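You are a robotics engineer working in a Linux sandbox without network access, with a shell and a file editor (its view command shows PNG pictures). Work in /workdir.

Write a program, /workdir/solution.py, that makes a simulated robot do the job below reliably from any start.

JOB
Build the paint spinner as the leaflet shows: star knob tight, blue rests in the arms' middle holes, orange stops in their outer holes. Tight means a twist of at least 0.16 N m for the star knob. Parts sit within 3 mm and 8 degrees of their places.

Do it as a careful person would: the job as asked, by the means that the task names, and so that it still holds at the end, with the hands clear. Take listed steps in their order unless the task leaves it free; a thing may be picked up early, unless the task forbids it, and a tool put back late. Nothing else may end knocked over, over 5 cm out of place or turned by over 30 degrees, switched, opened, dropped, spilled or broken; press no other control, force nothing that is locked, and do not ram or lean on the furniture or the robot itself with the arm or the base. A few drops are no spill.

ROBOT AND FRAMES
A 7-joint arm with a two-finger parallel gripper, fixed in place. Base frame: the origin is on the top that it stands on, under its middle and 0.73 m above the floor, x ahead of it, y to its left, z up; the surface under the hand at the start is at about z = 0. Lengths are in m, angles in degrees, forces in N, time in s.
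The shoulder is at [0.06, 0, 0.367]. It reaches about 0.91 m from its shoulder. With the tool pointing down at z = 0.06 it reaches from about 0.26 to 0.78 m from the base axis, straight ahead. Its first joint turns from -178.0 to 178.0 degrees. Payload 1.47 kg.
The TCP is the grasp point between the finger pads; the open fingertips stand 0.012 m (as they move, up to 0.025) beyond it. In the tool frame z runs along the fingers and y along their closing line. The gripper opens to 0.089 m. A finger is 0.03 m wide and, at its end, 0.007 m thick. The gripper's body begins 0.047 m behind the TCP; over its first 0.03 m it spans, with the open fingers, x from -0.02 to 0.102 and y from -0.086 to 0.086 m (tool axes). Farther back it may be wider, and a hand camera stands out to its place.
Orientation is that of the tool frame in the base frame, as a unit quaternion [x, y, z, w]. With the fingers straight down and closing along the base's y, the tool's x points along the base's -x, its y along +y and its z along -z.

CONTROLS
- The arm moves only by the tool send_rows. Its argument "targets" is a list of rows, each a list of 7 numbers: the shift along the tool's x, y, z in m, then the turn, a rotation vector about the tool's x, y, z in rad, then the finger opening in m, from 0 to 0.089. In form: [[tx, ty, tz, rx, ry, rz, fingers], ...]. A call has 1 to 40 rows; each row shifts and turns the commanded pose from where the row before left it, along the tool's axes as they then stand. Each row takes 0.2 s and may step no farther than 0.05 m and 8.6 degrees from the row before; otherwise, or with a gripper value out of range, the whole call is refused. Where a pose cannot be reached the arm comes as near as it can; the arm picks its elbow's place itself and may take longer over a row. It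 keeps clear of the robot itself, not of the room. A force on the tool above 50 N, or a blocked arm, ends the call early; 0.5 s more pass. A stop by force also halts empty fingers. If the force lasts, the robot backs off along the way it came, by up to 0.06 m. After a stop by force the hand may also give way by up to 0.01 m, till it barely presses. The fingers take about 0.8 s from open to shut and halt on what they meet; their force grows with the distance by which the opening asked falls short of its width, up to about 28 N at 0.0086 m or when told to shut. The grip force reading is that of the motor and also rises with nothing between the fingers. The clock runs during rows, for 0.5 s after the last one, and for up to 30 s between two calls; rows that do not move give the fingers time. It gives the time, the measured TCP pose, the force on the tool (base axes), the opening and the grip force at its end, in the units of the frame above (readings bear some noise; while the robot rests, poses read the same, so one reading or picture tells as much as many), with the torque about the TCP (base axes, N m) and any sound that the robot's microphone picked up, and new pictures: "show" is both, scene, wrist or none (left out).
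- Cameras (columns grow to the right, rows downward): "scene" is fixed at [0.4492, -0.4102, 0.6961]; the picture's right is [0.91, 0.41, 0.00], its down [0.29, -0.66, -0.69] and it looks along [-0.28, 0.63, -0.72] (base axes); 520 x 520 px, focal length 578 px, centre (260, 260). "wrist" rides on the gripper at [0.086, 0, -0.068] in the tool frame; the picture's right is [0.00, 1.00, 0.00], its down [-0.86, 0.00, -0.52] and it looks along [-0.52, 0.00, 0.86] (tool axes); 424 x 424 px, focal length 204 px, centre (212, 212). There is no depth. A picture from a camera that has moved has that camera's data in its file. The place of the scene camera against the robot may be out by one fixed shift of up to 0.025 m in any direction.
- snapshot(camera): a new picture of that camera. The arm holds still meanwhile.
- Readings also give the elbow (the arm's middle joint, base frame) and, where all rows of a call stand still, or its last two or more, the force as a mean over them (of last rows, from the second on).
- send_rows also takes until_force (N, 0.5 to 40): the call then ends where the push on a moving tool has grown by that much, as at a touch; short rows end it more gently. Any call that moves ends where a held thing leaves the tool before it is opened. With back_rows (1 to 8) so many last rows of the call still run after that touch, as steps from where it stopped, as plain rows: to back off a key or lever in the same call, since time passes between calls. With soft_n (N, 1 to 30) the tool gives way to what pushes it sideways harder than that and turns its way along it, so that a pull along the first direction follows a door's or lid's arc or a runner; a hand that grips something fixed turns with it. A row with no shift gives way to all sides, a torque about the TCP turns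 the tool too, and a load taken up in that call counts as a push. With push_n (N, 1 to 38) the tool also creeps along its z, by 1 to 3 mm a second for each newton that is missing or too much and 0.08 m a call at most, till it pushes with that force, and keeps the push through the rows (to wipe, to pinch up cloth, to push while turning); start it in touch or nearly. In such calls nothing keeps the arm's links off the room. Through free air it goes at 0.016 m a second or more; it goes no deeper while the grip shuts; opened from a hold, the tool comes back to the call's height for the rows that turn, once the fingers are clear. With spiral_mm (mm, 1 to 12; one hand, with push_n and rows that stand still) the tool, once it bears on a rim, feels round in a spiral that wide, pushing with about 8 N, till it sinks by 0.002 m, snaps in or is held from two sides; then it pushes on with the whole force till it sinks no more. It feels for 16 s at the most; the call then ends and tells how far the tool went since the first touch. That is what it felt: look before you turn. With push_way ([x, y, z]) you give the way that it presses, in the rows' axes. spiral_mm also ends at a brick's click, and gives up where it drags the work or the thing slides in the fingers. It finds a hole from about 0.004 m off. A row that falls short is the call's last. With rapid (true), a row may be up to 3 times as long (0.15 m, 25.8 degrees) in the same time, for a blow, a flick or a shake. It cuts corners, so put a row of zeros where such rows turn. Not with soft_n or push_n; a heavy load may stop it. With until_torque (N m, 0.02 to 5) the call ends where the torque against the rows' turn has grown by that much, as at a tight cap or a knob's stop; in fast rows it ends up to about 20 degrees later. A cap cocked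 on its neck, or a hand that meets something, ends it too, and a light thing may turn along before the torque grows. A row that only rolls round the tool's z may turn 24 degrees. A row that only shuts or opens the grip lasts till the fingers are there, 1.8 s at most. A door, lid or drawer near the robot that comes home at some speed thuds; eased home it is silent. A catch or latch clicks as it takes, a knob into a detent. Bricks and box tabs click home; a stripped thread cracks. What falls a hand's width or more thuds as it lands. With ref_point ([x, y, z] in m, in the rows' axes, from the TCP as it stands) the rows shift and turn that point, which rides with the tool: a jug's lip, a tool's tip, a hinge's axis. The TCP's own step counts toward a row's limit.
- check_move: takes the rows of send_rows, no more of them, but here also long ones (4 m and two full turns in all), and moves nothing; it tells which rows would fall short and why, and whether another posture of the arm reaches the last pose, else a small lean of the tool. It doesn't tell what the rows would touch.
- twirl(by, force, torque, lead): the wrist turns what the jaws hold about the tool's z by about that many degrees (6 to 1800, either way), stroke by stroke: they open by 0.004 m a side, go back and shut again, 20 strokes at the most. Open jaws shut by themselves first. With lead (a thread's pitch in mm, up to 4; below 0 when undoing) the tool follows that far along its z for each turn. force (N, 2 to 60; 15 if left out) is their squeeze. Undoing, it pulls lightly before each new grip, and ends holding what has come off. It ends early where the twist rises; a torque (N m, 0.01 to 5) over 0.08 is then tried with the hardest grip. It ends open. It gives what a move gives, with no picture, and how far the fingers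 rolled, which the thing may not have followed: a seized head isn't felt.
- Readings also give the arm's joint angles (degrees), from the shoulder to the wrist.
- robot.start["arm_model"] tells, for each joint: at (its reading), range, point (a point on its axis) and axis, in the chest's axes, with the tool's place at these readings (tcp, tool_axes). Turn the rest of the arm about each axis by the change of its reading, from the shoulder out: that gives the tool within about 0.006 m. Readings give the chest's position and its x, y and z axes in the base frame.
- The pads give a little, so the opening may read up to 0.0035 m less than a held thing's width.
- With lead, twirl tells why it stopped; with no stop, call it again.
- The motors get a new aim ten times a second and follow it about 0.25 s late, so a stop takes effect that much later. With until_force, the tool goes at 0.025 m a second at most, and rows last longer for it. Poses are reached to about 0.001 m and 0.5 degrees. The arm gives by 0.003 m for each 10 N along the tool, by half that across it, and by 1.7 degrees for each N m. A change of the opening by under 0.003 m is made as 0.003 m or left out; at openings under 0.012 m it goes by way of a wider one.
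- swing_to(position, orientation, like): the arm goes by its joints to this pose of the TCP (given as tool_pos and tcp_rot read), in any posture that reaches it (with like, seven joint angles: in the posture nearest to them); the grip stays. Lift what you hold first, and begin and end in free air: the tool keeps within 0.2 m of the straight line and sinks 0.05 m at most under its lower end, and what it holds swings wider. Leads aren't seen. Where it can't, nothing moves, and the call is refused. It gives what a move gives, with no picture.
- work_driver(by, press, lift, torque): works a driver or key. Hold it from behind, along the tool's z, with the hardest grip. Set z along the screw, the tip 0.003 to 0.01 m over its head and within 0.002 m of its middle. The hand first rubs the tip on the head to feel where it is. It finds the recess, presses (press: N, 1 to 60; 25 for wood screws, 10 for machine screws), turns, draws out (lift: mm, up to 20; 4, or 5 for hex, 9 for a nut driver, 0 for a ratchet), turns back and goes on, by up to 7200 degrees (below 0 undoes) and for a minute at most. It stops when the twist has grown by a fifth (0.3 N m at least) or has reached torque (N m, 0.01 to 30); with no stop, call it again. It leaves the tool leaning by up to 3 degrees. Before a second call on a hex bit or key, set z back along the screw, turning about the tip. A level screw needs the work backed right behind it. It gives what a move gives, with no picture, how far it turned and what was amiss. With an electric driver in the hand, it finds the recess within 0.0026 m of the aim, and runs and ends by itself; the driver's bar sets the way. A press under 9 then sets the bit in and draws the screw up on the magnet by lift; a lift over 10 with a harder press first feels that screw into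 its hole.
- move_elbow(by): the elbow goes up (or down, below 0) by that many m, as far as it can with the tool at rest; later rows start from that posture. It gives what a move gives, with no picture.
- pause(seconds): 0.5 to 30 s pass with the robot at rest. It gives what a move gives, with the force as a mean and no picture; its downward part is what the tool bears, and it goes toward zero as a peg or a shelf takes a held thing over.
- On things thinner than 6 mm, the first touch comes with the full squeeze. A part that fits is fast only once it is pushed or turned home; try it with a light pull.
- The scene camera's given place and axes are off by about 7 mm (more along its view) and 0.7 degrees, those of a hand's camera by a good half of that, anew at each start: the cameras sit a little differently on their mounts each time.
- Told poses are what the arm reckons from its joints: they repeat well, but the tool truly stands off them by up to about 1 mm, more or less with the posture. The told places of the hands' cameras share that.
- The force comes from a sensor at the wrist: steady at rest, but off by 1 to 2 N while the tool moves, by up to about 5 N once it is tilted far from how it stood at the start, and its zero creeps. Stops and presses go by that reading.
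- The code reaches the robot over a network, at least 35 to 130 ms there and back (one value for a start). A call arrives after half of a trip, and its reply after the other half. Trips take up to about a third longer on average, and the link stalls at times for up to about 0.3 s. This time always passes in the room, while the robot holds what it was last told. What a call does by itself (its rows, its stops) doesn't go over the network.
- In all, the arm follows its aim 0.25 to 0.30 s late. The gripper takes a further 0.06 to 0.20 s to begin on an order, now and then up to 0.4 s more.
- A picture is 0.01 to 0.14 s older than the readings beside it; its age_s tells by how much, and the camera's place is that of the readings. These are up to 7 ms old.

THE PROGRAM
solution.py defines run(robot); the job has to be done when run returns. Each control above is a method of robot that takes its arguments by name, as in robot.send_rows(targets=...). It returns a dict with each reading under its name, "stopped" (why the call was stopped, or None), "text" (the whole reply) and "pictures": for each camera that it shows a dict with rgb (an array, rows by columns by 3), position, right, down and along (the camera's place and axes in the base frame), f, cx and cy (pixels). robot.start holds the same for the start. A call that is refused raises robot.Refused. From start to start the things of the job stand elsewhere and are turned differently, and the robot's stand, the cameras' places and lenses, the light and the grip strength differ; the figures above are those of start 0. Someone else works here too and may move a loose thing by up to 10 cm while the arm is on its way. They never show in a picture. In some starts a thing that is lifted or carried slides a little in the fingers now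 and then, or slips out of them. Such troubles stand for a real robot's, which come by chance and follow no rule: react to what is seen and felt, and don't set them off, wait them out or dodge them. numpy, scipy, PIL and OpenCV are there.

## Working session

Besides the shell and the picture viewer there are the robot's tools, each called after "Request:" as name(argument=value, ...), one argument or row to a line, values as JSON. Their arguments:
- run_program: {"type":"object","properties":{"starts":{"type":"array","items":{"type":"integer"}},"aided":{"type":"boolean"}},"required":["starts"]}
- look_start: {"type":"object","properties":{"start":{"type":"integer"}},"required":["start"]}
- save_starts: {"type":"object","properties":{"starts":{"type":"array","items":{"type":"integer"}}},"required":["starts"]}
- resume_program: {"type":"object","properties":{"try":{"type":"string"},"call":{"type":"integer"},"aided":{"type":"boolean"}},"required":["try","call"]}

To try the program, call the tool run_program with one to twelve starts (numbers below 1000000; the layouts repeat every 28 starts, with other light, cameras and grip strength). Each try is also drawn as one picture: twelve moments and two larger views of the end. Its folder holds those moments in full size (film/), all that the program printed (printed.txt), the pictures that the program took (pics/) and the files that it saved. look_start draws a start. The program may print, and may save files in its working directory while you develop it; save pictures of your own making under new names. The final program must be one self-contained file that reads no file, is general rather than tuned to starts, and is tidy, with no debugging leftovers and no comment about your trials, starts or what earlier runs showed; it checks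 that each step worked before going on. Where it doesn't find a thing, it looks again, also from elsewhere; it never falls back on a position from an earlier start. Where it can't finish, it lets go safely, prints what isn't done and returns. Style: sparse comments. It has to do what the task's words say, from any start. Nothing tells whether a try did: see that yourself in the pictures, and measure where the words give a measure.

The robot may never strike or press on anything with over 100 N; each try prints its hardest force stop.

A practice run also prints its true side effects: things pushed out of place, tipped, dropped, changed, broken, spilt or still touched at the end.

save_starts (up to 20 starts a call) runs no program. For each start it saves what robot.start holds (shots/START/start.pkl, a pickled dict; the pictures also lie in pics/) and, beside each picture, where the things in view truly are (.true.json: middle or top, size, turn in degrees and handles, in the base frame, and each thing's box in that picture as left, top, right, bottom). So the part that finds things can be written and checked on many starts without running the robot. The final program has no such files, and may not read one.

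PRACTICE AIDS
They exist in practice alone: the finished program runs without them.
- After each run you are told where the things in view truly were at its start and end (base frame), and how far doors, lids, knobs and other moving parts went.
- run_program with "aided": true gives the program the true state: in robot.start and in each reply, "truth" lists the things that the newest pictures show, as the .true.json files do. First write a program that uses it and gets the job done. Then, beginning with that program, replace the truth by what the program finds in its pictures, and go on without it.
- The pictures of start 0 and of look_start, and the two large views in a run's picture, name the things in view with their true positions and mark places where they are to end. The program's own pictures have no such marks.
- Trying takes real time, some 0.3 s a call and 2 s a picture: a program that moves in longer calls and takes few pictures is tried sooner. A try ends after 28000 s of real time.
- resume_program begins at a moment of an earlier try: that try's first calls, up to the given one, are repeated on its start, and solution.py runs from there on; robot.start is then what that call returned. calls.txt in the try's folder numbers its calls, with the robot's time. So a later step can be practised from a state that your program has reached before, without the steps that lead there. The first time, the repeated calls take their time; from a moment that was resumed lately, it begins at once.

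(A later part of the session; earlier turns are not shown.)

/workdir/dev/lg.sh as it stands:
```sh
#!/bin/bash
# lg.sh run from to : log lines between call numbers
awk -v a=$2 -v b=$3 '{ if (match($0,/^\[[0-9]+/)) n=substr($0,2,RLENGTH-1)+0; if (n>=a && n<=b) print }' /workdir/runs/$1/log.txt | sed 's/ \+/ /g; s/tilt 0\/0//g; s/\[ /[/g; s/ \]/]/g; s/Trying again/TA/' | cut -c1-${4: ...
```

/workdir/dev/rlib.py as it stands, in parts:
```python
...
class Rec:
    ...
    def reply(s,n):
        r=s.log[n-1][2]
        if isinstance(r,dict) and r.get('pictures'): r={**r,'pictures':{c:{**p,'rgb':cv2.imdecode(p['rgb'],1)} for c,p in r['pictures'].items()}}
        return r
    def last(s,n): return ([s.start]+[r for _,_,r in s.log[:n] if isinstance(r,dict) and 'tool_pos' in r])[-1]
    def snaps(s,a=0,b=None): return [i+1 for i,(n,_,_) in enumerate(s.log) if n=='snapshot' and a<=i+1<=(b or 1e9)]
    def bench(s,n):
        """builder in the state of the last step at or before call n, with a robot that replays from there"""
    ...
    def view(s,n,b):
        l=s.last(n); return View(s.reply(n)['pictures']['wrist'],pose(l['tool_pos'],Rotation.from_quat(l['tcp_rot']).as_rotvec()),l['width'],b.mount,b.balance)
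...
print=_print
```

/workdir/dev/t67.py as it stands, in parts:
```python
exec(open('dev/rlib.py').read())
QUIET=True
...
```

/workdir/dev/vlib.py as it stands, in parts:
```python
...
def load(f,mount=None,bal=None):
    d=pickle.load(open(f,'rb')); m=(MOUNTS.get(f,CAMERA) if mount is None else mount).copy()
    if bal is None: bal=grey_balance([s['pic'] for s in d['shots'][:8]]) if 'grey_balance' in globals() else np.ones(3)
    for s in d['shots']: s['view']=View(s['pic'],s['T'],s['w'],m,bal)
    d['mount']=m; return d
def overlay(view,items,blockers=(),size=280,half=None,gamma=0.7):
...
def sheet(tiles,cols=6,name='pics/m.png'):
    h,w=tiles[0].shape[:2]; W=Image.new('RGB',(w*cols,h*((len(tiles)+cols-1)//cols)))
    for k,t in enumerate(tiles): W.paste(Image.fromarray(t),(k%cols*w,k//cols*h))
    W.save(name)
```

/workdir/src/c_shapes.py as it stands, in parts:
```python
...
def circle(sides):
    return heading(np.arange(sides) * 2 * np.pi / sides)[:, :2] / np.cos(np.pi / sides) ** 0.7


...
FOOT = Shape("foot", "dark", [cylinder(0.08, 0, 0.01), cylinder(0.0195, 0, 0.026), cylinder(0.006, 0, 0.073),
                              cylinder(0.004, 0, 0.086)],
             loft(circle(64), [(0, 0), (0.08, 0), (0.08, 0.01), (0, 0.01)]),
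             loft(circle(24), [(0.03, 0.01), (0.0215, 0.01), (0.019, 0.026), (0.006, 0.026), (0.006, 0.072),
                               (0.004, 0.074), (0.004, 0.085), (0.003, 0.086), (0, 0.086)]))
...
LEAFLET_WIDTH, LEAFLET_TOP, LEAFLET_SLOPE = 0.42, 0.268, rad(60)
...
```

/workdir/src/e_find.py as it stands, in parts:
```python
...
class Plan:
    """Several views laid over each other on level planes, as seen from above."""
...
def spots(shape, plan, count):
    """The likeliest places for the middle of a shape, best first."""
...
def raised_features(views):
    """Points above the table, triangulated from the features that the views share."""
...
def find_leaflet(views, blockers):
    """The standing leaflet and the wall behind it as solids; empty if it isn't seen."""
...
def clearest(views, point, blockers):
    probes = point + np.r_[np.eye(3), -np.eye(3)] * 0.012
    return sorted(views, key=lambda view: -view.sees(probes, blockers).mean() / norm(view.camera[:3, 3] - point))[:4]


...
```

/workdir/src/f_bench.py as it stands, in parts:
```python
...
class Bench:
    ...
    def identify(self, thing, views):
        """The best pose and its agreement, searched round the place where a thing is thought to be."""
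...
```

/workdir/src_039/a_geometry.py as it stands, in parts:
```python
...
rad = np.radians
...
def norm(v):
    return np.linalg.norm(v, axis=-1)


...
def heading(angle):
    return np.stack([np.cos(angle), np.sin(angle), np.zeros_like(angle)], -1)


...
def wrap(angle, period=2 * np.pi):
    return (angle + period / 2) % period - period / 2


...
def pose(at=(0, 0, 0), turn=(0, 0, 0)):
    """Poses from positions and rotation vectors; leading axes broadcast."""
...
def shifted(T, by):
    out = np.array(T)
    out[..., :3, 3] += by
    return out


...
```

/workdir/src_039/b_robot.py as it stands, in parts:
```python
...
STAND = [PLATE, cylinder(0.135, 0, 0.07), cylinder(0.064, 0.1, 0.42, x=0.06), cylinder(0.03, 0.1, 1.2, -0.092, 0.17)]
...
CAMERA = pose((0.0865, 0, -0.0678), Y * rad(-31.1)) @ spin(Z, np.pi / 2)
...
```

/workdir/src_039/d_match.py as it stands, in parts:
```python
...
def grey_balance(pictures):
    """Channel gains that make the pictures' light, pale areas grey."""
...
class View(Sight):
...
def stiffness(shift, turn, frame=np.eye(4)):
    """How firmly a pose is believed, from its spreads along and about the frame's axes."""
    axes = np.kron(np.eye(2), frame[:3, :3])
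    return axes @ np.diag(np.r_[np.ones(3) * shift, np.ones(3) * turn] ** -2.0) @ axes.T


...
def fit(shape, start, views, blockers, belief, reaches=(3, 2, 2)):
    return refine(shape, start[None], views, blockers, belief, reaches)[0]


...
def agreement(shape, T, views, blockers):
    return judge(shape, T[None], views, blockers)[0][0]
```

Request:
run_program(
  starts=[76,77,79,80,81,82,83,84,85,86,87],
  aided=true,
)

```text
start 76: the program ran to its end; ended at 849 s after 486 calls; force stops 0; side effects: none; picture: runs/042_start76/film.png
truly, at the start (base frame, m): spinner foot middle [0.29, -0.43, 0.043], turned -90.0 degrees; thrust bearing middle [0.192, -0.221, 0.013], turned -91.0 degrees; spinner hub middle [0.289, -0.224, 0.024], turned 163.0 degrees; spinner arm middle [0.284, -0.096, 0.015], turned -1.0 degrees; spinner arm middle [0.283, -0.152, 0.015], turned -1.0 degrees; blue canvas rest middle [0.175, -0.581, 0.011], turned -162.0 degrees; blue canvas rest middle [0.246, -0.62, 0.027], turned -90.0 degrees; blue canvas rest middle [0.304, -0.713, 0.017], turned 112.0 degrees; blue canvas rest middle [0.378, -0.702, 0.017], turned -66.0 degrees; orange canvas stop middle [0.198, -0.67, 0.034], turned -90.0 degrees; orange canvas stop middle [0.246, -0.67, 0.034], turned -90.0 degrees; orange canvas stop middle [0.294, -0.67, 0.034], turned -90.0 degrees; orange canvas stop middle [0.378, -0.659, 0.024], turned -157.0 degrees; star knob middle [0.377, -0.299, 0.012], turned -108.0 degrees; spinner parts board middle [0.283, -0.164, 0.004], turned -91.0 degrees; spinner leaflet middle [0.576, -0.431, 0.133], turned -98.0 degrees
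truly, at the end (base frame, m): spinner foot middle [0.348, -0.486, 0.043], turned -90.0 degrees; spinner hub middle [0.347, -0.486, 0.052], turned 127.0 degrees; spinner arm middle [0.348, -0.487, 0.065], turned -52.0 degrees; spinner arm middle [0.348, -0.486, 0.065], turned -143.0 degrees; blue canvas rest middle [0.396, -0.55, 0.077], turned 83.0 degrees; blue canvas rest middle [0.299, -0.424, 0.077], turned -71.0 degrees; blue canvas rest middle [0.285, -0.535, 0.077], turned 38.0 degrees; blue canvas rest middle [0.411, -0.438, 0.077], turned 46.0 degrees; orange canvas stop middle [0.416, -0.574, 0.084], turned -94.0 degrees; orange canvas stop middle [0.281, -0.4, 0.084], turned -97.0 degrees; orange canvas stop middle [0.26, -0.553, 0.084], turned -160.0 degrees; orange canvas stop middle [0.435, -0.42, 0.084], turned -115.0 degrees; star knob middle [0.348, -0.486, 0.085], turned -117.0 degrees; peg board middle [0.27, -0.645, 0.011], turned -90.0 degrees; spinner leaflet middle [0.576, -0.431, 0.133], turned -98.0 degrees; spinner parts board middle [0.283, -0.164, 0.004], turned -91.0 degrees
The paint spinner is built.
END calls 486 pictures 95

start 77: the program ran to its end; ended at 911 s after 524 calls; force stops 0; side effects: none; picture: runs/042_start77/film.png
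truly, at the start (base frame, m): spinner foot middle [0.226, 0.184, 0.043], turned -45.0 degrees; thrust bearing middle [0.038, 0.245, 0.013], turned -39.0 degrees; spinner hub middle [0.087, 0.309, 0.024], turned -39.0 degrees; spinner arm middle [0.008, 0.417, 0.015], turned 50.0 degrees; spinner arm middle [0.041, 0.359, 0.015], turned 51.0 degrees; blue canvas rest middle [0.299, -0.02, 0.027], turned -43.0 degrees; blue canvas rest middle [0.332, 0.015, 0.027], turned -43.0 degrees; blue canvas rest middle [0.365, 0.05, 0.027], turned -43.0 degrees; blue canvas rest middle [0.469, 0.026, 0.017], turned -92.0 degrees; orange canvas stop middle [0.335, -0.055, 0.034], turned -43.0 degrees; orange canvas stop middle [0.368, -0.02, 0.034], turned -43.0 degrees; orange canvas stop middle [0.401, 0.015, 0.034], turned -43.0 degrees; orange canvas stop middle [0.434, 0.05, 0.034], turned -43.0 degrees; star knob middle [0.164, 0.429, 0.02], turned 173.0 degrees; spinner leaflet middle [0.441, 0.353, 0.133], turned -44.0 degrees; spinner parts board middle [0.05, 0.352, 0.004], turned -39.0 degrees
truly, at the end (base frame, m): spinner foot middle [0.248, 0.223, 0.043], turned -47.0 degrees; spinner hub middle [0.248, 0.223, 0.052], turned -117.0 degrees; spinner arm middle [0.248, 0.223, 0.065], turned 63.0 degrees; spinner arm middle [0.248, 0.223, 0.065], turned -27.0 degrees; blue canvas rest middle [0.319, 0.187, 0.077], turned -67.0 degrees; blue canvas rest middle [0.177, 0.26, 0.077], turned 114.0 degrees; blue canvas rest middle [0.212, 0.151, 0.077], turned 37.0 degrees; blue canvas rest middle [0.283, 0.294, 0.077], turned -156.0 degrees; orange canvas stop middle [0.346, 0.173, 0.084], turned -72.0 degrees; orange canvas stop middle [0.151, 0.273, 0.084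], turned 103.0 degrees; orange canvas stop middle [0.199, 0.125, 0.084], turned -9.0 degrees; orange canvas stop middle [0.297, 0.321, 0.084], turned 5.0 degrees; star knob middle [0.248, 0.223, 0.085], turned 128.0 degrees; spinner leaflet middle [0.441, 0.353, 0.133], turned -44.0 degrees; peg board middle [0.366, 0.015, 0.011], turned -43.0 degrees; spinner parts board middle [0.05, 0.352, 0.004], turned -39.0 degrees
Trying again: the hub is not where it was
The paint spinner is built.
END calls 524 pictures 109

start 79: the program ran to its end; ended at 907 s after 553 calls; force stops 0; side effects: none; picture: runs/042_start79/film.png
truly, at the start (base frame, m): spinner foot middle [0.226, 0.184, 0.043], turned -45.0 degrees; thrust bearing middle [0.107, 0.296, 0.013], turned 42.0 degrees; spinner hub middle [0.215, 0.427, 0.022], turned -27.0 degrees; spinner arm middle [0.014, 0.453, 0.013], turned -135.0 degrees; spinner arm middle [0.059, 0.373, 0.015], turned 45.0 degrees; blue canvas rest middle [0.261, -0.031, 0.017], turned -79.0 degrees; blue canvas rest middle [0.33, 0.018, 0.027], turned -45.0 degrees; blue canvas rest middle [0.461, 0.042, 0.025], turned 130.0 degrees; blue canvas rest middle [0.432, 0.102, 0.017], turned 155.0 degrees; orange canvas stop middle [0.331, -0.051, 0.034], turned -45.0 degrees; orange canvas stop middle [0.365, -0.017, 0.034], turned -45.0 degrees; orange canvas stop middle [0.399, 0.017, 0.034], turned -45.0 degrees; orange canvas stop middle [0.372, 0.12, 0.024], turned -168.0 degrees; star knob middle [0.163, 0.381, 0.02], turned -45.0 degrees; spinner leaflet middle [0.458, 0.395, 0.133], turned -45.0 degrees; spinner parts board middle [0.067, 0.364, 0.004], turned -45.0 degrees
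truly, at the end (base frame, m): spinner foot middle [0.247, 0.221, 0.043], turned -45.0 degrees; spinner hub middle [0.247, 0.221, 0.052], turned 157.0 degrees; spinner arm middle [0.247, 0.22, 0.065], turned 67.0 degrees; spinner arm middle [0.247, 0.221, 0.065], turned -23.0 degrees; blue canvas rest middle [0.215, 0.147, 0.077], turned -41.0 degrees; blue canvas rest middle [0.173, 0.253, 0.077], turned -65.0 degrees; blue canvas rest middle [0.278, 0.293, 0.077], turned -142.0 degrees; blue canvas rest middle [0.32, 0.189, 0.077], turned 84.0 degrees; orange canvas stop middle [0.29, 0.321, 0.084], turned 22.0 degrees; orange canvas stop middle [0.347, 0.177, 0.084], turned -64.0 degrees; orange canvas stop middle [0.146, 0.264, 0.084], turned 108.0 degrees; orange canvas stop middle [0.203, 0.119, 0.084], turned -89.0 degrees; star knob middle [0.247, 0.221, 0.085], turned -68.0 degrees; peg board middle [0.364, 0.018, 0.011], turned -45.0 degrees; spinner leaflet middle [0.458, 0.395, 0.133], turned -45.0 degrees; red tea towel middle [0.56, -0.097, 0.019], its own corners [[0.561, -0.046, 0.001], [0.475, -0.085, 0.024], [0.479, -0.14, 0.003], [0.655, -0.185, 0.001]], 33% lying open
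The paint spinner is built.
END calls 553 pictures 101

start 80: the program ran to its end; ended at 922 s after 534 calls; force stops 0; side effects: none; picture: runs/042_start80/film.png
truly, at the start (base frame, m): spinner foot middle [0.226, 0.184, 0.043], turned -45.0 degrees; spinner hub middle [0.109, 0.299, 0.024], turned -58.0 degrees; spinner arm middle [0.044, 0.367, 0.015], turned 49.0 degrees; blue canvas rest middle [0.356, -0.076, 0.017], turned 54.0 degrees; blue canvas rest middle [0.33, 0.018, 0.027], turned -45.0 degrees; blue canvas rest middle [0.363, 0.052, 0.027], turned -45.0 degrees; blue canvas rest middle [0.42, 0.102, 0.025], turned 44.0 degrees; orange canvas stop middle [0.331, -0.051, 0.034], turned -45.0 degrees; orange canvas stop middle [0.365, -0.017, 0.034], turned -45.0 degrees; orange canvas stop middle [0.399, 0.017, 0.034], turned -45.0 degrees; orange canvas stop middle [0.38, 0.13, 0.024], turned -18.0 degrees; star knob middle [0.242, 0.386, 0.012], turned -91.0 degrees; red tea towel middle [0.56, -0.097, 0.019], its own corners [[0.561, -0.046, 0.001], [0.475, -0.085, 0.024], [0.479, -0.14, 0.003], [0.655, -0.185, 0.001]], 33% lying open; peg board middle [0.364, 0.018, 0.011], turned -45.0 degrees
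truly, at the end (base frame, m): spinner foot middle [0.235, 0.218, 0.043], turned -46.0 degrees; spinner hub middle [0.234, 0.217, 0.052], turned -115.0 degrees; spinner arm middle [0.235, 0.218, 0.065], turned 65.0 degrees; spinner arm middle [0.234, 0.218, 0.065], turned -25.0 degrees; blue canvas rest middle [0.268, 0.291, 0.077], turned 162.0 degrees; blue canvas rest middle [0.307, 0.185, 0.077], turned -55.0 degrees; blue canvas rest middle [0.161, 0.251, 0.077], turned -19.0 degrees; blue canvas rest middle [0.201, 0.146, 0.077], turned 88.0 degrees; orange canvas stop middle [0.28, 0.318, 0.084], turned 31.0 degrees; orange canvas stop middle [0.334, 0.172, 0.084], turned -66.0 degrees; orange canvas stop middle [0.135, 0.263, 0.084], turned 112.0 degrees; orange canvas stop middle [0.189, 0.118, 0.084], turned 38.0 degrees; star knob middle [0.235, 0.218, 0.085], turned -135.0 degrees; spinner parts board middle [0.053, 0.359, 0.004], turned -41.0 degrees; spinner leaflet middle [0.419, 0.424, 0.133], turned -46.0 degrees; peg board middle [0.364, 0.018, 0.011], turned -45.0 degrees
Trying again: the fingers missed the bearing
Trying again: the bearing is not where it was
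The paint spinner is built.
END calls 534 pictures 109

start 81: the program ran to its end; ended at 832 s after 464 calls; force stops 0; side effects: none; picture: runs/042_start81/film.png
truly, at the start (base frame, m): spinner foot middle [0.226, 0.184, 0.043], turned -45.0 degrees; thrust bearing middle [0.017, 0.275, 0.013], turned -47.0 degrees; spinner hub middle [0.073, 0.332, 0.024], turned -47.0 degrees; spinner arm middle [-0.004, 0.428, 0.015], turned 43.0 degrees; spinner arm middle [0.034, 0.387, 0.015], turned 43.0 degrees; blue canvas rest middle [0.243, -0.015, 0.017], turned 142.0 degrees; blue canvas rest middle [0.33, 0.018, 0.027], turned -45.0 degrees; blue canvas rest middle [0.363, 0.052, 0.027], turned -45.0 degrees; blue canvas rest middle [0.397, 0.086, 0.027], turned -45.0 degrees; orange canvas stop middle [0.331, -0.051, 0.034], turned -45.0 degrees; orange canvas stop middle [0.365, -0.017, 0.034], turned -45.0 degrees; orange canvas stop middle [0.399, 0.017, 0.034], turned -45.0 degrees; orange canvas stop middle [0.433, 0.051, 0.034], turned -45.0 degrees; star knob middle [0.17, 0.433, 0.02], turned 115.0 degrees; peg board middle [0.364, 0.018, 0.011], turned -45.0 degrees; spinner leaflet middle [0.391, 0.471, 0.133], turned -45.0 degrees
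truly, at the end (base frame, m): spinner foot middle [0.304, 0.221, 0.043], turned -47.0 degrees; spinner hub middle [0.304, 0.221, 0.052], turned -109.0 degrees; spinner arm middle [0.305, 0.221, 0.065], turned 71.0 degrees; spinner arm middle [0.305, 0.221, 0.065], turned -19.0 degrees; blue canvas rest middle [0.33, 0.297, 0.077], turned -164.0 degrees; blue canvas rest middle [0.279, 0.146, 0.077], turned 38.0 degrees; blue canvas rest middle [0.38, 0.195, 0.077], turned -51.0 degrees; blue canvas rest middle [0.229, 0.247, 0.077], turned -65.0 degrees; orange canvas stop middle [0.34, 0.325, 0.084], turned 37.0 degrees; orange canvas stop middle [0.409, 0.185, 0.084], turned -62.0 degrees; orange canvas stop middle [0.201, 0.257, 0.084], turned -68.0 degrees; orange canvas stop middle [0.269, 0.117, 0.084], turned 24.0 degrees; star knob middle [0.304, 0.221, 0.085], turned 97.0 degrees; spinner leaflet middle [0.391, 0.471, 0.133], turned -45.0 degrees; spinner parts board middle [0.042, 0.379, 0.004], turned -47.0 degrees; peg board middle [0.364, 0.018, 0.011], turned -45.0 degrees
The paint spinner is built.
END calls 464 pictures 93

start 82: the program ran to its end; ended at 910 s after 566 calls; force stops 0; side effects: none; picture: runs/042_start82/film.png
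truly, at the start (base frame, m): spinner foot middle [0.226, 0.184, 0.043], turned -45.0 degrees; spinner hub middle [0.093, 0.313, 0.024], turned -50.0 degrees; spinner arm middle [0.021, 0.413, 0.015], turned 40.0 degrees; spinner arm middle [0.057, 0.371, 0.015], turned 40.0 degrees; blue canvas rest middle [0.314, -0.094, 0.017], turned 99.0 degrees; blue canvas rest middle [0.331, 0.013, 0.027], turned -42.0 degrees; blue canvas rest middle [0.436, 0.001, 0.017], turned -50.0 degrees; blue canvas rest middle [0.395, 0.084, 0.027], turned -42.0 degrees; orange canvas stop middle [0.336, -0.056, 0.034], turned -42.0 degrees; orange canvas stop middle [0.368, -0.02, 0.034], turned -42.0 degrees; orange canvas stop middle [0.4, 0.015, 0.034], turned -42.0 degrees; orange canvas stop middle [0.456, 0.109, 0.008], turned 132.0 degrees; star knob middle [0.177, 0.339, 0.02], turned 132.0 degrees; peg board middle [0.366, 0.014, 0.011], turned -42.0 degrees; red tea towel middle [0.56, -0.097, 0.019], its own corners [[0.561, -0.046, 0.001], [0.475, -0.085, 0.024], [0.479, -0.14, 0.003], [0.655, -0.185, 0.001]], 33% lying open; spinner leaflet middle [0.509, 0.278, 0.133], turned -48.0 degrees
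truly, at the end (base frame, m): spinner foot middle [0.257, 0.215, 0.043], turned -47.0 degrees; spinner hub middle [0.257, 0.216, 0.052], turned -120.0 degrees; spinner arm middle [0.257, 0.215, 0.065], turned 60.0 degrees; spinner arm middle [0.257, 0.215, 0.065], turned -30.0 degrees; blue canvas rest middle [0.297, 0.284, 0.077], turned 126.0 degrees; blue canvas rest middle [0.189, 0.256, 0.077], turned 110.0 degrees; blue canvas rest middle [0.326, 0.175, 0.077], turned 146.0 degrees; blue canvas rest middle [0.218, 0.146, 0.077], turned -3.0 degrees; orange canvas stop middle [0.163, 0.271, 0.084], turned 104.0 degrees; orange canvas stop middle [0.312, 0.31, 0.084], turned 16.0 degrees; orange canvas stop middle [0.203, 0.12, 0.084], turned 15.0 degrees; orange canvas stop middle [0.352, 0.16, 0.084], turned -55.0 degrees; star knob middle [0.257, 0.215, 0.085], turned 111.0 degrees; peg board middle [0.365, 0.014, 0.011], turned -42.0 degrees; spinner leaflet middle [0.509, 0.278, 0.133], turned -48.0 degrees; red tea towel middle [0.56, -0.097, 0.019], its own corners [[0.561, -0.046, 0.001], [0.475, -0.085, 0.024], [0.479, -0.14, 0.003], [0.655, -0.185, 0.001]], 33% lying open
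The paint spinner is built.
END calls 566 pictures 98

start 83: the program ran to its end; ended at 845 s after 489 calls; force stops 0; side effects: none; picture: runs/042_start83/film.png
truly, at the start (base frame, m): spinner foot middle [0.226, 0.184, 0.043], turned -45.0 degrees; thrust bearing middle [0.033, 0.248, 0.013], turned -47.0 degrees; spinner hub middle [0.116, 0.289, 0.024], turned 128.0 degrees; spinner arm middle [0.028, 0.426, 0.015], turned 48.0 degrees; spinner arm middle [0.051, 0.36, 0.015], turned 43.0 degrees; blue canvas rest middle [0.241, -0.025, 0.017], turned -110.0 degrees; blue canvas rest middle [0.394, -0.047, 0.017], turned 131.0 degrees; blue canvas rest middle [0.363, 0.052, 0.027], turned -45.0 degrees; blue canvas rest middle [0.399, 0.147, 0.017], turned 111.0 degrees; orange canvas stop middle [0.331, -0.051, 0.034], turned -45.0 degrees; orange canvas stop middle [0.365, -0.017, 0.034], turned -45.0 degrees; orange canvas stop middle [0.399, 0.017, 0.034], turned -45.0 degrees; orange canvas stop middle [0.433, 0.051, 0.034], turned -45.0 degrees; star knob middle [0.183, 0.396, 0.02], turned 86.0 degrees; red tea towel middle [0.56, -0.097, 0.019], its own corners [[0.561, -0.046, 0.001], [0.475, -0.085, 0.024], [0.479, -0.14, 0.003], [0.655, -0.185, 0.001]], 33% lying open; peg board middle [0.364, 0.018, 0.011], turned -45.0 degrees
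truly, at the end (base frame, m): spinner foot middle [0.246, 0.22, 0.043], turned -45.0 degrees; spinner hub middle [0.246, 0.22, 0.052], turned 65.0 degrees; spinner arm middle [0.247, 0.22, 0.065], turned 155.0 degrees; spinner arm middle [0.246, 0.22, 0.065], turned 65.0 degrees; blue canvas rest middle [0.213, 0.148, 0.077], turned -9.0 degrees; blue canvas rest middle [0.28, 0.292, 0.077], turned -110.0 degrees; blue canvas rest middle [0.319, 0.186, 0.077], turned -63.0 degrees; blue canvas rest middle [0.174, 0.253, 0.077], turned -88.0 degrees; orange canvas stop middle [0.293, 0.32, 0.084], turned 23.0 degrees; orange canvas stop middle [0.346, 0.173, 0.084], turned -67.0 degrees; orange canvas stop middle [0.147, 0.266, 0.084], turned 104.0 degrees; orange canvas stop middle [0.201, 0.12, 0.084], turned 5.0 degrees; star knob middle [0.246, 0.22, 0.085], turned 68.0 degrees; spinner leaflet middle [0.383, 0.457, 0.133], turned -44.0 degrees; spinner parts board middle [0.059, 0.352, 0.004], turned -47.0 degrees; peg board middle [0.363, 0.018, 0.011], turned -45.0 degrees
The paint spinner is built.
END calls 489 pictures 94

start 84: the program ran to its end; ended at 857 s after 500 calls; force stops 0; side effects: none; picture: runs/042_start84/film.png
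truly, at the start (base frame, m): spinner foot middle [0.226, 0.184, 0.043], turned -45.0 degrees; spinner hub middle [0.124, 0.365, 0.024], turned 102.0 degrees; spinner arm middle [0.004, 0.406, 0.015], turned 56.0 degrees; spinner arm middle [0.05, 0.375, 0.015], turned 56.0 degrees; blue canvas rest middle [0.354, -0.089, 0.017], turned 137.0 degrees; blue canvas rest middle [0.33, 0.018, 0.027], turned -45.0 degrees; blue canvas rest middle [0.363, 0.052, 0.027], turned -45.0 degrees; blue canvas rest middle [0.482, 0.064, 0.017], turned -54.0 degrees; orange canvas stop middle [0.331, -0.051, 0.034], turned -45.0 degrees; orange canvas stop middle [0.365, -0.017, 0.034], turned -45.0 degrees; orange canvas stop middle [0.399, 0.017, 0.034], turned -45.0 degrees; orange canvas stop middle [0.445, 0.091, 0.024], turned -88.0 degrees; star knob middle [0.229, 0.385, 0.012], turned 83.0 degrees; spinner leaflet middle [0.433, 0.4, 0.133], turned -44.0 degrees; peg board middle [0.364, 0.018, 0.011], turned -45.0 degrees; spinner parts board middle [0.06, 0.368, 0.004], turned -34.0 degrees
truly, at the end (base frame, m): spinner foot middle [0.257, 0.215, 0.043], turned -45.0 degrees; spinner hub middle [0.257, 0.215, 0.052], turned 60.0 degrees; spinner arm middle [0.258, 0.215, 0.065], turned 60.0 degrees; spinner arm middle [0.257, 0.215, 0.065], turned -30.0 degrees; blue canvas rest middle [0.298, 0.284, 0.077], turned -131.0 degrees; blue canvas rest middle [0.188, 0.255, 0.077], turned 114.0 degrees; blue canvas rest middle [0.218, 0.146, 0.077], turned 31.0 degrees; blue canvas rest middle [0.326, 0.176, 0.077], turned -84.0 degrees; orange canvas stop middle [0.313, 0.311, 0.084], turned 24.0 degrees; orange canvas stop middle [0.352, 0.16, 0.084], turned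 -71.0 degrees; orange canvas stop middle [0.162, 0.27, 0.084], turned 100.0 degrees; orange canvas stop middle [0.203, 0.12, 0.084], turned -67.0 degrees; star knob middle [0.257, 0.215, 0.085], turned 37.0 degrees; spinner leaflet middle [0.433, 0.4, 0.133], turned -44.0 degrees; spinner parts board middle [0.06, 0.368, 0.004], turned -34.0 degrees; peg board middle [0.364, 0.018, 0.011], turned -45.0 degrees
The paint spinner is built.
END calls 500 pictures 95

start 85: the program ran to its end; ended at 828 s after 482 calls; force stops 0; side effects: none; picture: runs/042_start85/film.png
truly, at the start (base frame, m): spinner foot middle [0.226, 0.184, 0.043], turned -45.0 degrees; thrust bearing middle [0.029, 0.265, 0.013], turned -41.0 degrees; spinner hub middle [0.079, 0.328, 0.024], turned -41.0 degrees; spinner arm middle [-0.008, 0.416, 0.015], turned 49.0 degrees; spinner arm middle [0.035, 0.379, 0.015], turned 49.0 degrees; blue canvas rest middle [0.303, -0.011, 0.027], turned -44.0 degrees; blue canvas rest middle [0.336, 0.023, 0.027], turned -44.0 degrees; blue canvas rest middle [0.37, 0.058, 0.027], turned -44.0 degrees; blue canvas rest middle [0.383, 0.126, 0.017], turned -47.0 degrees; orange canvas stop middle [0.339, -0.046, 0.034], turned -44.0 degrees; orange canvas stop middle [0.372, -0.012, 0.034], turned -44.0 degrees; orange canvas stop middle [0.406, 0.023, 0.034], turned -44.0 degrees; orange canvas stop middle [0.439, 0.057, 0.034], turned -44.0 degrees; star knob middle [0.162, 0.409, 0.02], turned 4.0 degrees; red tea towel middle [0.56, -0.097, 0.019], its own corners [[0.561, -0.046, 0.001], [0.475, -0.085, 0.024], [0.479, -0.14, 0.003], [0.655, -0.185, 0.001]], 33% lying open; peg board middle [0.371, 0.023, 0.011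], turned -44.0 degrees
truly, at the end (base frame, m): spinner foot middle [0.247, 0.22, 0.043], turned -45.0 degrees; spinner hub middle [0.248, 0.22, 0.052], turned -116.0 degrees; spinner arm middle [0.247, 0.22, 0.065], turned 64.0 degrees; spinner arm middle [0.247, 0.22, 0.065], turned -27.0 degrees; blue canvas rest middle [0.282, 0.292, 0.077], turned 24.0 degrees; blue canvas rest middle [0.318, 0.184, 0.077], turned -63.0 degrees; blue canvas rest middle [0.176, 0.256, 0.077], turned 110.0 degrees; blue canvas rest middle [0.212, 0.148, 0.077], turned 49.0 degrees; orange canvas stop middle [0.345, 0.17, 0.084], turned -73.0 degrees; orange canvas stop middle [0.148, 0.269, 0.084], turned 107.0 degrees; orange canvas stop middle [0.296, 0.318, 0.084], turned 14.0 degrees; orange canvas stop middle [0.198, 0.122, 0.084], turned 7.0 degrees; star knob middle [0.247, 0.22, 0.085], turned -24.0 degrees; peg board middle [0.371, 0.023, 0.011], turned -44.0 degrees; spinner leaflet middle [0.466, 0.337, 0.133], turned -42.0 degrees; red tea towel middle [0.56, -0.097, 0.019], its own corners [[0.561, -0.046, 0.001], [0.475, -0.085, 0.024], [0.479, -0.14, 0.003], [0.655, -0.185, 0.001]], 33% lying open
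The paint spinner is built.
END calls 482 pictures 94

start 86: the program ran to its end; ended at 839 s after 501 calls; force stops 0; side effects: none; picture: runs/042_start86/film.png
truly, at the start (base frame, m): spinner foot middle [0.226, 0.184, 0.043], turned -45.0 degrees; thrust bearing middle [0.023, 0.27, 0.013], turned -55.0 degrees; spinner hub middle [0.111, 0.316, 0.024], turned -22.0 degrees; spinner arm middle [0.024, 0.425, 0.015], turned 35.0 degrees; spinner arm middle [0.056, 0.379, 0.015], turned 35.0 degrees; blue canvas rest middle [0.252, -0.025, 0.017], turned 80.0 degrees; blue canvas rest middle [0.33, 0.018, 0.027], turned -45.0 degrees; blue canvas rest middle [0.363, 0.052, 0.027], turned -45.0 degrees; blue canvas rest middle [0.361, 0.108, 0.017], turned 159.0 degrees; orange canvas stop middle [0.331, -0.051, 0.034], turned -45.0 degrees; orange canvas stop middle [0.365, -0.017, 0.034], turned -45.0 degrees; orange canvas stop middle [0.399, 0.017, 0.034], turned -45.0 degrees; orange canvas stop middle [0.457, 0.11, 0.008], turned 135.0 degrees; star knob middle [0.216, 0.376, 0.02], turned -70.0 degrees; red tea towel middle [0.56, -0.097, 0.019], its own corners [[0.561, -0.046, 0.001], [0.475, -0.085, 0.024], [0.479, -0.14, 0.003], [0.655, -0.185, 0.001]], 33% lying open; peg board middle [0.364, 0.018, 0.011], turned -45.0 degrees
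truly, at the end (base frame, m): spinner foot middle [0.247, 0.221, 0.043], turned -45.0 degrees; spinner hub middle [0.247, 0.221, 0.052], turned -26.0 degrees; spinner arm middle [0.247, 0.221, 0.065], turned 64.0 degrees; spinner arm middle [0.247, 0.221, 0.065], turned -26.0 degrees; blue canvas rest middle [0.283, 0.293, 0.077], turned 112.0 degrees; blue canvas rest middle [0.32, 0.186, 0.077], turned -61.0 degrees; blue canvas rest middle [0.176, 0.256, 0.077], turned 120.0 degrees; blue canvas rest middle [0.212, 0.15, 0.077], turned -104.0 degrees; orange canvas stop middle [0.296, 0.32, 0.084], turned 22.0 degrees; orange canvas stop middle [0.149, 0.269, 0.084], turned 111.0 degrees; orange canvas stop middle [0.199, 0.122, 0.084], turned 22.0 degrees; orange canvas stop middle [0.346, 0.174, 0.084], turned 53.0 degrees; star knob middle [0.247, 0.221, 0.085], turned -104.0 degrees; peg board middle [0.364, 0.018, 0.011], turned -45.0 degrees; spinner leaflet middle [0.385, 0.43, 0.133], turned -46.0 degrees; spinner parts board middle [0.063, 0.369, 0.004], turned -55.0 degrees
The paint spinner is built.
END calls 501 pictures 95

start 87: the program ran to its end; ended at 882 s after 307 calls; force stops 0; side effects: none; picture: runs/042_start87/film.png
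truly, at the start (base frame, m): spinner foot middle [0.29, -0.43, 0.043], turned -90.0 degrees; thrust bearing middle [0.217, -0.221, 0.013], turned -94.0 degrees; spinner hub middle [0.297, -0.224, 0.024], turned -94.0 degrees; spinner arm middle [0.316, -0.102, 0.015], turned -4.0 degrees; spinner arm middle [0.312, -0.158, 0.015], turned -4.0 degrees; blue canvas rest middle [0.087, -0.602, 0.011], turned 84.0 degrees; blue canvas rest middle [0.25, -0.609, 0.027], turned -97.0 degrees; blue canvas rest middle [0.298, -0.615, 0.027], turned -97.0 degrees; blue canvas rest middle [0.345, -0.621, 0.027], turned -97.0 degrees; orange canvas stop middle [0.196, -0.653, 0.034], turned -97.0 degrees; orange canvas stop middle [0.244, -0.659, 0.034], turned -97.0 degrees; orange canvas stop middle [0.291, -0.665, 0.034], turned -97.0 degrees; orange canvas stop middle [0.408, -0.615, 0.008], turned -92.0 degrees; star knob middle [0.404, -0.268, 0.02], turned 59.0 degrees
truly, at the end (base frame, m): spinner foot middle [0.29, -0.43, 0.043], turned -90.0 degrees; thrust bearing middle [0.217, -0.221, 0.013], turned -94.0 degrees; spinner hub middle [0.297, -0.224, 0.024], turned -94.0 degrees; spinner arm middle [0.316, -0.102, 0.015], turned -4.0 degrees; spinner arm middle [0.312, -0.158, 0.015], turned -4.0 degrees; blue canvas rest middle [0.087, -0.602, 0.011], turned 84.0 degrees; blue canvas rest middle [0.25, -0.609, 0.027], turned -97.0 degrees; blue canvas rest middle [0.298, -0.615, 0.027], turned -97.0 degrees; blue canvas rest middle [0.345, -0.621, 0.027], turned -97.0 degrees; orange canvas stop middle [0.196, -0.653, 0.034], turned -97.0 degrees; orange canvas stop middle [0.244, -0.659, 0.034], turned -97.0 degrees; orange canvas stop middle [0.291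, -0.665, 0.034], turned -97.0 degrees; orange canvas stop middle [0.408, -0.615, 0.008], turned -92.0 degrees; star knob middle [0.404, -0.268, 0.02], turned 59.0 degrees; spinner leaflet middle [0.581, -0.349, 0.133], turned -87.0 degrees; spinner parts board middle [0.311, -0.17, 0.004], turned -94.0 degrees
Trying again: the foot is not to be seen
Not mounted: 1 bearing, 1 hub, 2 arm, 1 star knob, 4 blue rest, 4 orange stop.
END calls 307 pictures 152
```

```bash
cd /workdir && export OMP_NUM_THREADS=1 OPENBLAS_NUM_THREADS=1 && dev/lg.sh 042_start87 0 400 130 | head -12; for s in 76 81; do echo == $s; grep -E "slid|spinner" runs/042_start$s/log.txt | head -4 | cut -c1-120; python3 - <<E
exec(open('dev/rlib.py').read())
R=Rec('042_start$s'); last=None
for n,(nm,k,r) in enumerate(R.log,1):
    if isinstance(r,dict):
        c=[t['centre'] for t in r.get('truth') or [] if 'foot' in t['name']]
        if c and (last is None or norm(np.array(c[0])-last)>0.004): print(n,nm,c[0],r.get('tool_pos')); last=np.array(c[0])
E
done
python3 - <<'E'
exec(open('dev/rlib.py').read())
R=Rec('042_start87'); print(R.snaps(0,40))
sheet([cv2.resize(R.reply(n)['pictures']['wrist']['rgb'],(318,318),interpolation=cv2.INTER_AREA) for n in R.snaps(0,20)[:8]],4)
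E
```

```text
>>> TA: the foot is not to be seen
>>> Not mounted: 1 bearing, 1 hub, 2 arm, 1 star knob, 4 blue rest, 4 orange stop.
>>> END calls 307 pictures 152
== 76
[50 122s]  spinner 1 False err [-58.   55.3   0.9] tilt 0/0
[55 128s]  spinner 2 False err [-58.   55.3   0.9] tilt 0/0
[55 128s]  spinner 1 True err [-0.4 -1.7  0.1] tilt 0/0
[59 133s]  spinner 2 True err [-0.8 -1.   0.5] tilt 0/0
1 send_rows [0.29, -0.43, 0.043] [0.2786, -0.2786, 0.3701]
33 swing_to [0.348, -0.486, 0.043] [0.1994, -0.2186, 0.0863]
== 81
[37 105s]  spinner 2 False err [-77.5 -37.2   1.2] tilt 0/0
[37 105s]  spinner 1 True err [0.4 0.2 0.6] tilt 0/0
[41 110s]  spinner 2 True err [ 0.7 -0.4  0.7] tilt 0/0
[63 138s]  spinner 1 True err [ 0.5 -0.1  0.3] tilt 0/0
1 send_rows [0.226, 0.184, 0.043] [0.4474, 0.1927, 0.3705]
32 swing_to [0.304, 0.221, 0.043] [0.2287, 0.1764, 0.145]
[3, 5, 7, 9, 11, 13, 15, 17, 19, 21, 23, 25, 27, 29, 31, 33, 35, 37, 39]
```

View /workdir/pics/m.png

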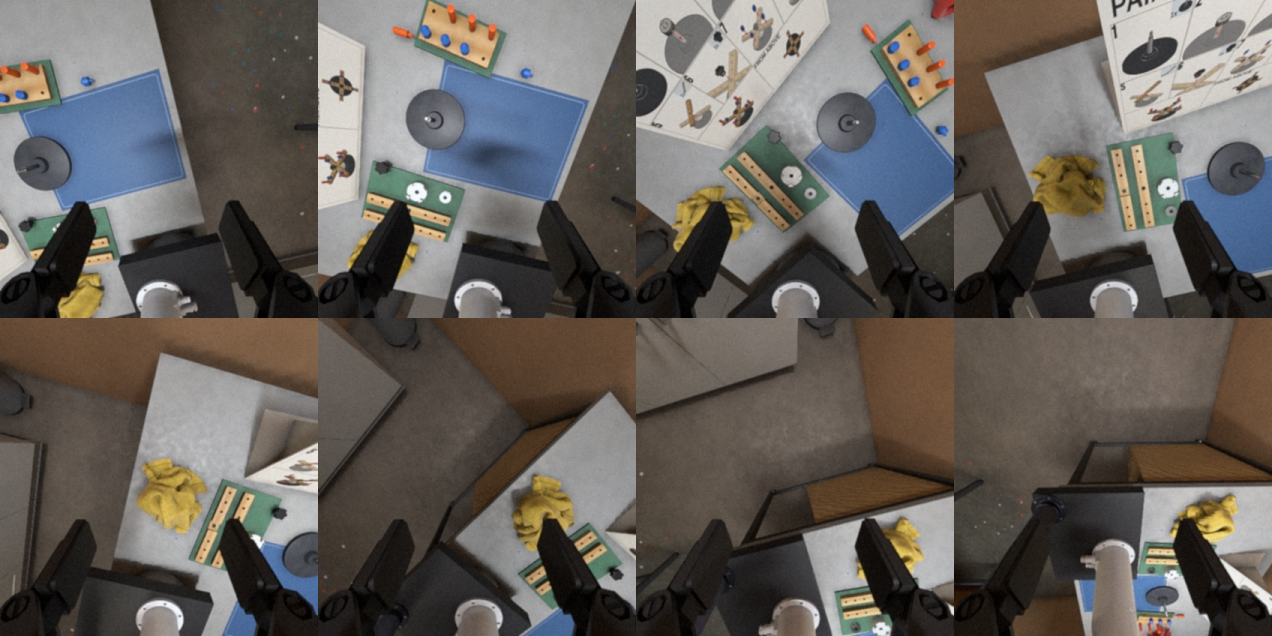

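```bash
cd /workdir && export OMP_NUM_THREADS=1 OPENBLAS_NUM_THREADS=1 && cat > dev/t68.py <<'E'
exec(open('dev/rlib.py').read())
R=Rec('042_start87'); b=R.bench(0); snaps=R.snaps(0,17)
b.balance=grey_balance([R.reply(n)['pictures']['wrist'] for n in snaps]); print(b.balance)
views=[R.view(n,b) for n in snaps]
leaf=find_leaflet(views,STAND); print([ (s.T[:3,3]*1000).round() for s in leaf[:2]])
plan=Plan(views,STAND+leaf)
for T,resp in spots(FOOT,plan,6):
    vs=clearest(views,T[:3,3],STAND+leaf); T2,s=identify(FOOT,T,vs,STAND+leaf)
    print((T[:3,3]*1000).round(),round(float(resp),2),'->',(T2[:3,3]*1000).round(),round(s,2))
T=pose((0.29,-0.43,0)); vs=clearest(views,T[:3,3]+Z*0.043,STAND+leaf)
print([round(agreement(FOOT,fit(FOOT,T,[v],STAND+leaf,stiffness(0.01,0.01),(8,6,4,3,2)),[v],STAND+leaf),2) for v in vs])
T2,s=identify(FOOT,shifted(T,Z*0.043),vs,STAND+leaf); print(T2[:3,3],s)
sheet([overlay(v,[(FOOT,T2)],STAND+leaf,size=300) for v in vs],4)
print([(t['name'],t['centre'],t.get('yaw')) for t in R.log[6][2]['truth'] if 'leaf' in t['name']])
E
python3 dev/t68.py
```

```text
[1. 1. 1.]
[array([ 337., -233.,  118.]), array([ 334., -278.,   65.])]
[ 600. -270.   43.] 0.17 -> [ 596. -271.    7.] 0.0
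[642.  95.  43.] 0.17 -> [642. 101.  -1.] 0.02
[198.  93.  43.] 0.16 -> [202.  91.  -1.] 0.04
[np.float64(0.0), np.float64(0.0), np.float64(0.32), np.float64(0.0)]
[ 0.3 -0.4 -0. ] 0.0
[('spinner leaflet', [0.581, -0.349, 0.133], -87.0)]
```

View /workdir/pics/m.png

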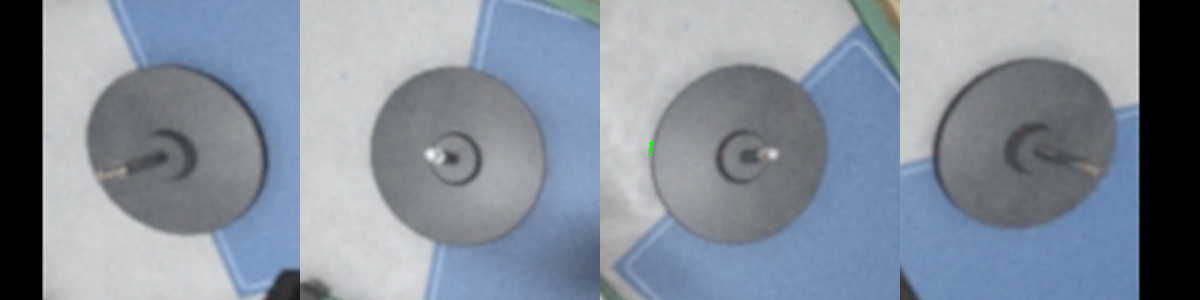

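```bash
cd /workdir && export OMP_NUM_THREADS=1 OPENBLAS_NUM_THREADS=1 && cat > dev/t69.py <<'E'
exec(open('dev/rlib.py').read())
R=Rec('042_start87'); b=R.bench(0); snaps=R.snaps(0,17)
b.balance=grey_balance([R.reply(n)['pictures']['wrist'] for n in snaps])
views=[R.view(n,b) for n in snaps]
P=raised_features(views); print(len(P))
im=np.full((500,1000,3),255,'u1')
for p in P:
    c=(int(255*p[2]/0.27),0,int(255-255*p[2]/0.27))
    cv2.circle(im,(int(250-p[1]*300),int(350-p[0]*300)),2,c,-1)
    cv2.circle(im,(int(500+p[0]*500),int(400-p[2]*1000)),2,c,-1)
Image.fromarray(im).save('pics/m.png')
near=(np.abs(P[:,0]-0.581-(P[:,2]-0.133)/np.tan(rad(60)))<0.03)&(np.abs(P[:,1]+0.349)<0.22); print('on leaflet',near.sum())
print((P[near]*1000).round().astype(int).tolist()[:40])
print((P[~near]*1000).round().astype(int).tolist()[:50])
E
python3 dev/t69.py | sed 's/, /,/g'; ls dev/t5*.py dev/t4*.py | xargs grep -l find_leaflet
```

```text
475
on leaflet 26
[[554,-337,48],[525,-445,82],[523,-454,75],[517,-446,71],[518,-471,60],[509,-417,55],[509,-437,56],[512,-476,56],[506,-446,48],[505,-472,50],[504,-435,45],[507,-458,45],[516,-554,32],[522,-454,76],[517,-470,61],[509,-417,55],[564,-402,149],[554,-404,134],[559,-417,142],[550,-421,126],[542,-411,113],[531,-422,94],[509,-417,55],[526,-446,82],[522,-453,78],[518,-470,63]]
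[[275,-595,35],[237,-556,44],[180,-674,43],[419,-159,30],[232,-560,32],[191,-628,34],[204,-595,33],[57,-517,174],[57,-517,174],[262,-92,91],[81,-338,174],[199,-146,33],[199,-146,33],[57,-349,215],[190,-154,32],[191,-137,33],[203,-90,33],[203,-90,33],[193,-98,33],[-20,-578,36],[72,55,44],[-17,-103,37],[-13,-13,121],[-13,-13,121],[274,-595,36],[307,-235,166],[234,-647,34],[222,-631,34],[225,-591,34],[416,-160,32],[204,-595,33],[171,-616,32],[138,-348,223],[128,-365,211],[146,-319,205],[89,-596,42],[173,-291,42],[140,-286,120],[199,-147,34],[199,-147,34],[79,-333,171],[202,-91,34],[62,17,75],[17,-38,121],[203,-254,257],[283,-408,95],[291,-422,63],[416,-160,33],[221,-277,118],[199,-147,34]]
dev/t44.py
dev/t51.py
dev/t53.py
```

View /workdir/pics/m.png

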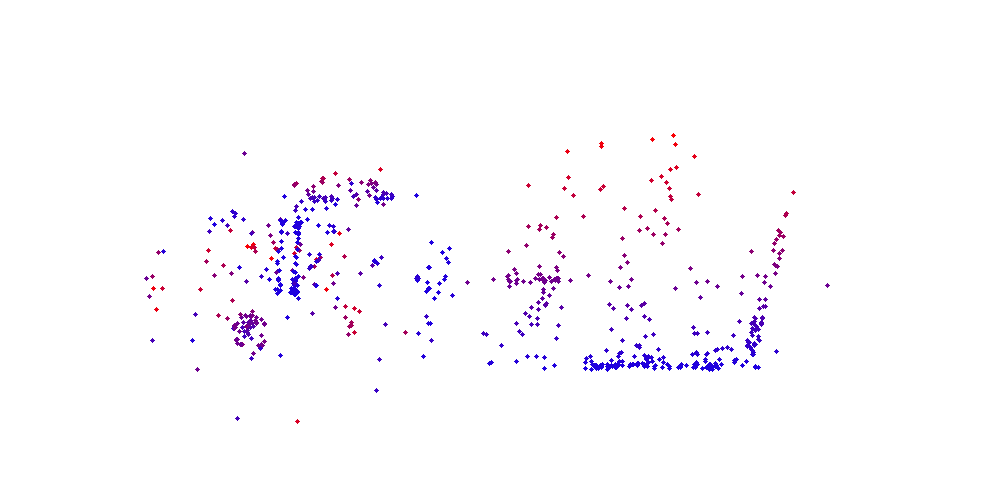

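```bash
cd /workdir && export OMP_NUM_THREADS=1 OPENBLAS_NUM_THREADS=1 && cat > dev/t70.py <<'E'
# collects first surveys with the leaflet's truth
exec(open('dev/rlib.py').read())
cases={}
for f in sorted(glob.glob('runs/0[1-9]*_start*/rec.pkl'))[::-1]:
    name=f.split('/')[1]; s=int(name.split('start')[1])
    if s in cases: continue
    try: R=Rec(name)
    except Exception as e: continue
    tr=[t for _,_,r in R.log if isinstance(r,dict) for t in r.get('truth') or [] if 'leaflet' in t['name']]
    snaps=R.snaps(0,19)[:8]
    if not tr or len(snaps)<6: continue
    shots=[({k:v for k,v in R.log[n-1][2]['pictures']['wrist'].items()},pose(R.last(n)['tool_pos'],Rotation.from_quat(R.last(n)['tcp_rot']).as_rotvec()),R.last(n)['width']) for n in snaps]
    shots=[x for x in shots if x[1][2,3]>0.3]
    full=[({**p,'rgb':cv2.imdecode(p['rgb'],1)},T,w) for p,T,w in shots]
    bal=grey_balance([p for p,_,_ in full])
    cases[s]=dict(name=name,shots=shots,balance=bal,truth=(tr[0]['centre'],tr[0]['yaw']),points=raised_features([View(*x,CAMERA,bal) for x in full]))
print(len(cases),sorted(cases)); pickle.dump(cases,open('dev/leafcases.pkl','wb'))
E
timeout 560 python3 dev/t70.py
```

```text
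57 [0, 1, 2, 3, 4, 7, 9, 13, 14, 16, 19, 20, 22, 23, 28, 29, 30, 33, 34, 36, 37, 38, 39, 40, 41, 42, 43, 44, 45, 46, 49, 51, 52, 53, 54, 55, 58, 59, 60, 70, 71, 72, 73, 74, 75, 76, 77, 78, 79, 80, 81, 82, 83, 84, 85, 86, 87]
```

```bash
cd /workdir && export OMP_NUM_THREADS=1 OPENBLAS_NUM_THREADS=1 && cat > dev/t71.py <<'E'
exec(open('dev/rlib.py').read())
cases=pickle.load(open('dev/leafcases.pkl','rb'))
backs = heading(rad(np.arange(0, 360, 1.0)))
def votes(points,band,power,zmin):
    points=points[points[:,2]>zmin]
    depths = backs @ points.T - points[:, 2] / np.tan(LEAFLET_SLOPE)
    c=np.zeros((360,500,int(0.3/band)+1),np.float32)
    np.add.at(c,(np.arange(360)[:,None],np.int32((depths+1)*250).clip(0,499),np.int32(points[:,2]/band)),1)
    return (cv2.filter2D(c,-1,np.float32([[1,2,2,2,1]])).reshape(360,500,-1)**power).sum(-1)**(1/power)
for opt in ((1,1,0.03),(1,1,0.045),(0.025,0.5,0.03),(0.025,0.5,0.045),(0.025,0.7,0.045),(0.04,0.5,0.045)):
    out=[]
    for s,c in cases.items():
        v=votes(c['points'],*opt); mid,yaw=c['truth']; way=(yaw+90)%360
        d=backs@np.array(mid)-mid[2]/np.tan(LEAFLET_SLOPE)
        near=(np.abs(wrap(np.arange(360)-way,360))<15)[:,None]&(np.abs((np.arange(500)+0.5)/250-1-d[:,None])<0.05)
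        out.append((round(float(v[near].max()/v[~near].max()),2),s))
    print(opt,sorted(out)[:8],np.median([o for o,_ in out]))
E
python3 dev/t71.py
```

```text
(1, 1, 0.03) [(0.72, 87), (1.65, 55), (1.78, 22), (1.81, 36), (1.96, 14), (1.98, 44), (1.99, 30), (2.0, 42)] 2.56
(1, 1, 0.045) [(1.49, 87), (1.79, 55), (1.85, 36), (1.96, 30), (1.98, 44), (2.03, 0), (2.04, 42), (2.06, 14)] 2.56
(0.025, 0.5, 0.03) [(1.1, 87), (2.04, 0), (2.06, 30), (2.13, 55), (2.16, 37), (2.19, 22), (2.34, 9), (2.35, 36)] 2.9
(0.025, 0.5, 0.045) [(1.66, 87), (2.02, 30), (2.05, 0), (2.17, 37), (2.22, 55), (2.32, 44), (2.33, 9), (2.35, 3)] 3.0
(0.025, 0.7, 0.045) [(1.59, 87), (1.99, 30), (1.99, 55), (2.04, 0), (2.05, 36), (2.14, 37), (2.24, 42), (2.25, 44)] 2.89
(0.04, 0.5, 0.045) [(1.39, 87), (2.0, 55), (2.16, 37), (2.21, 0), (2.21, 72), (2.25, 30), (2.25, 60), (2.32, 16)] 2.94
```

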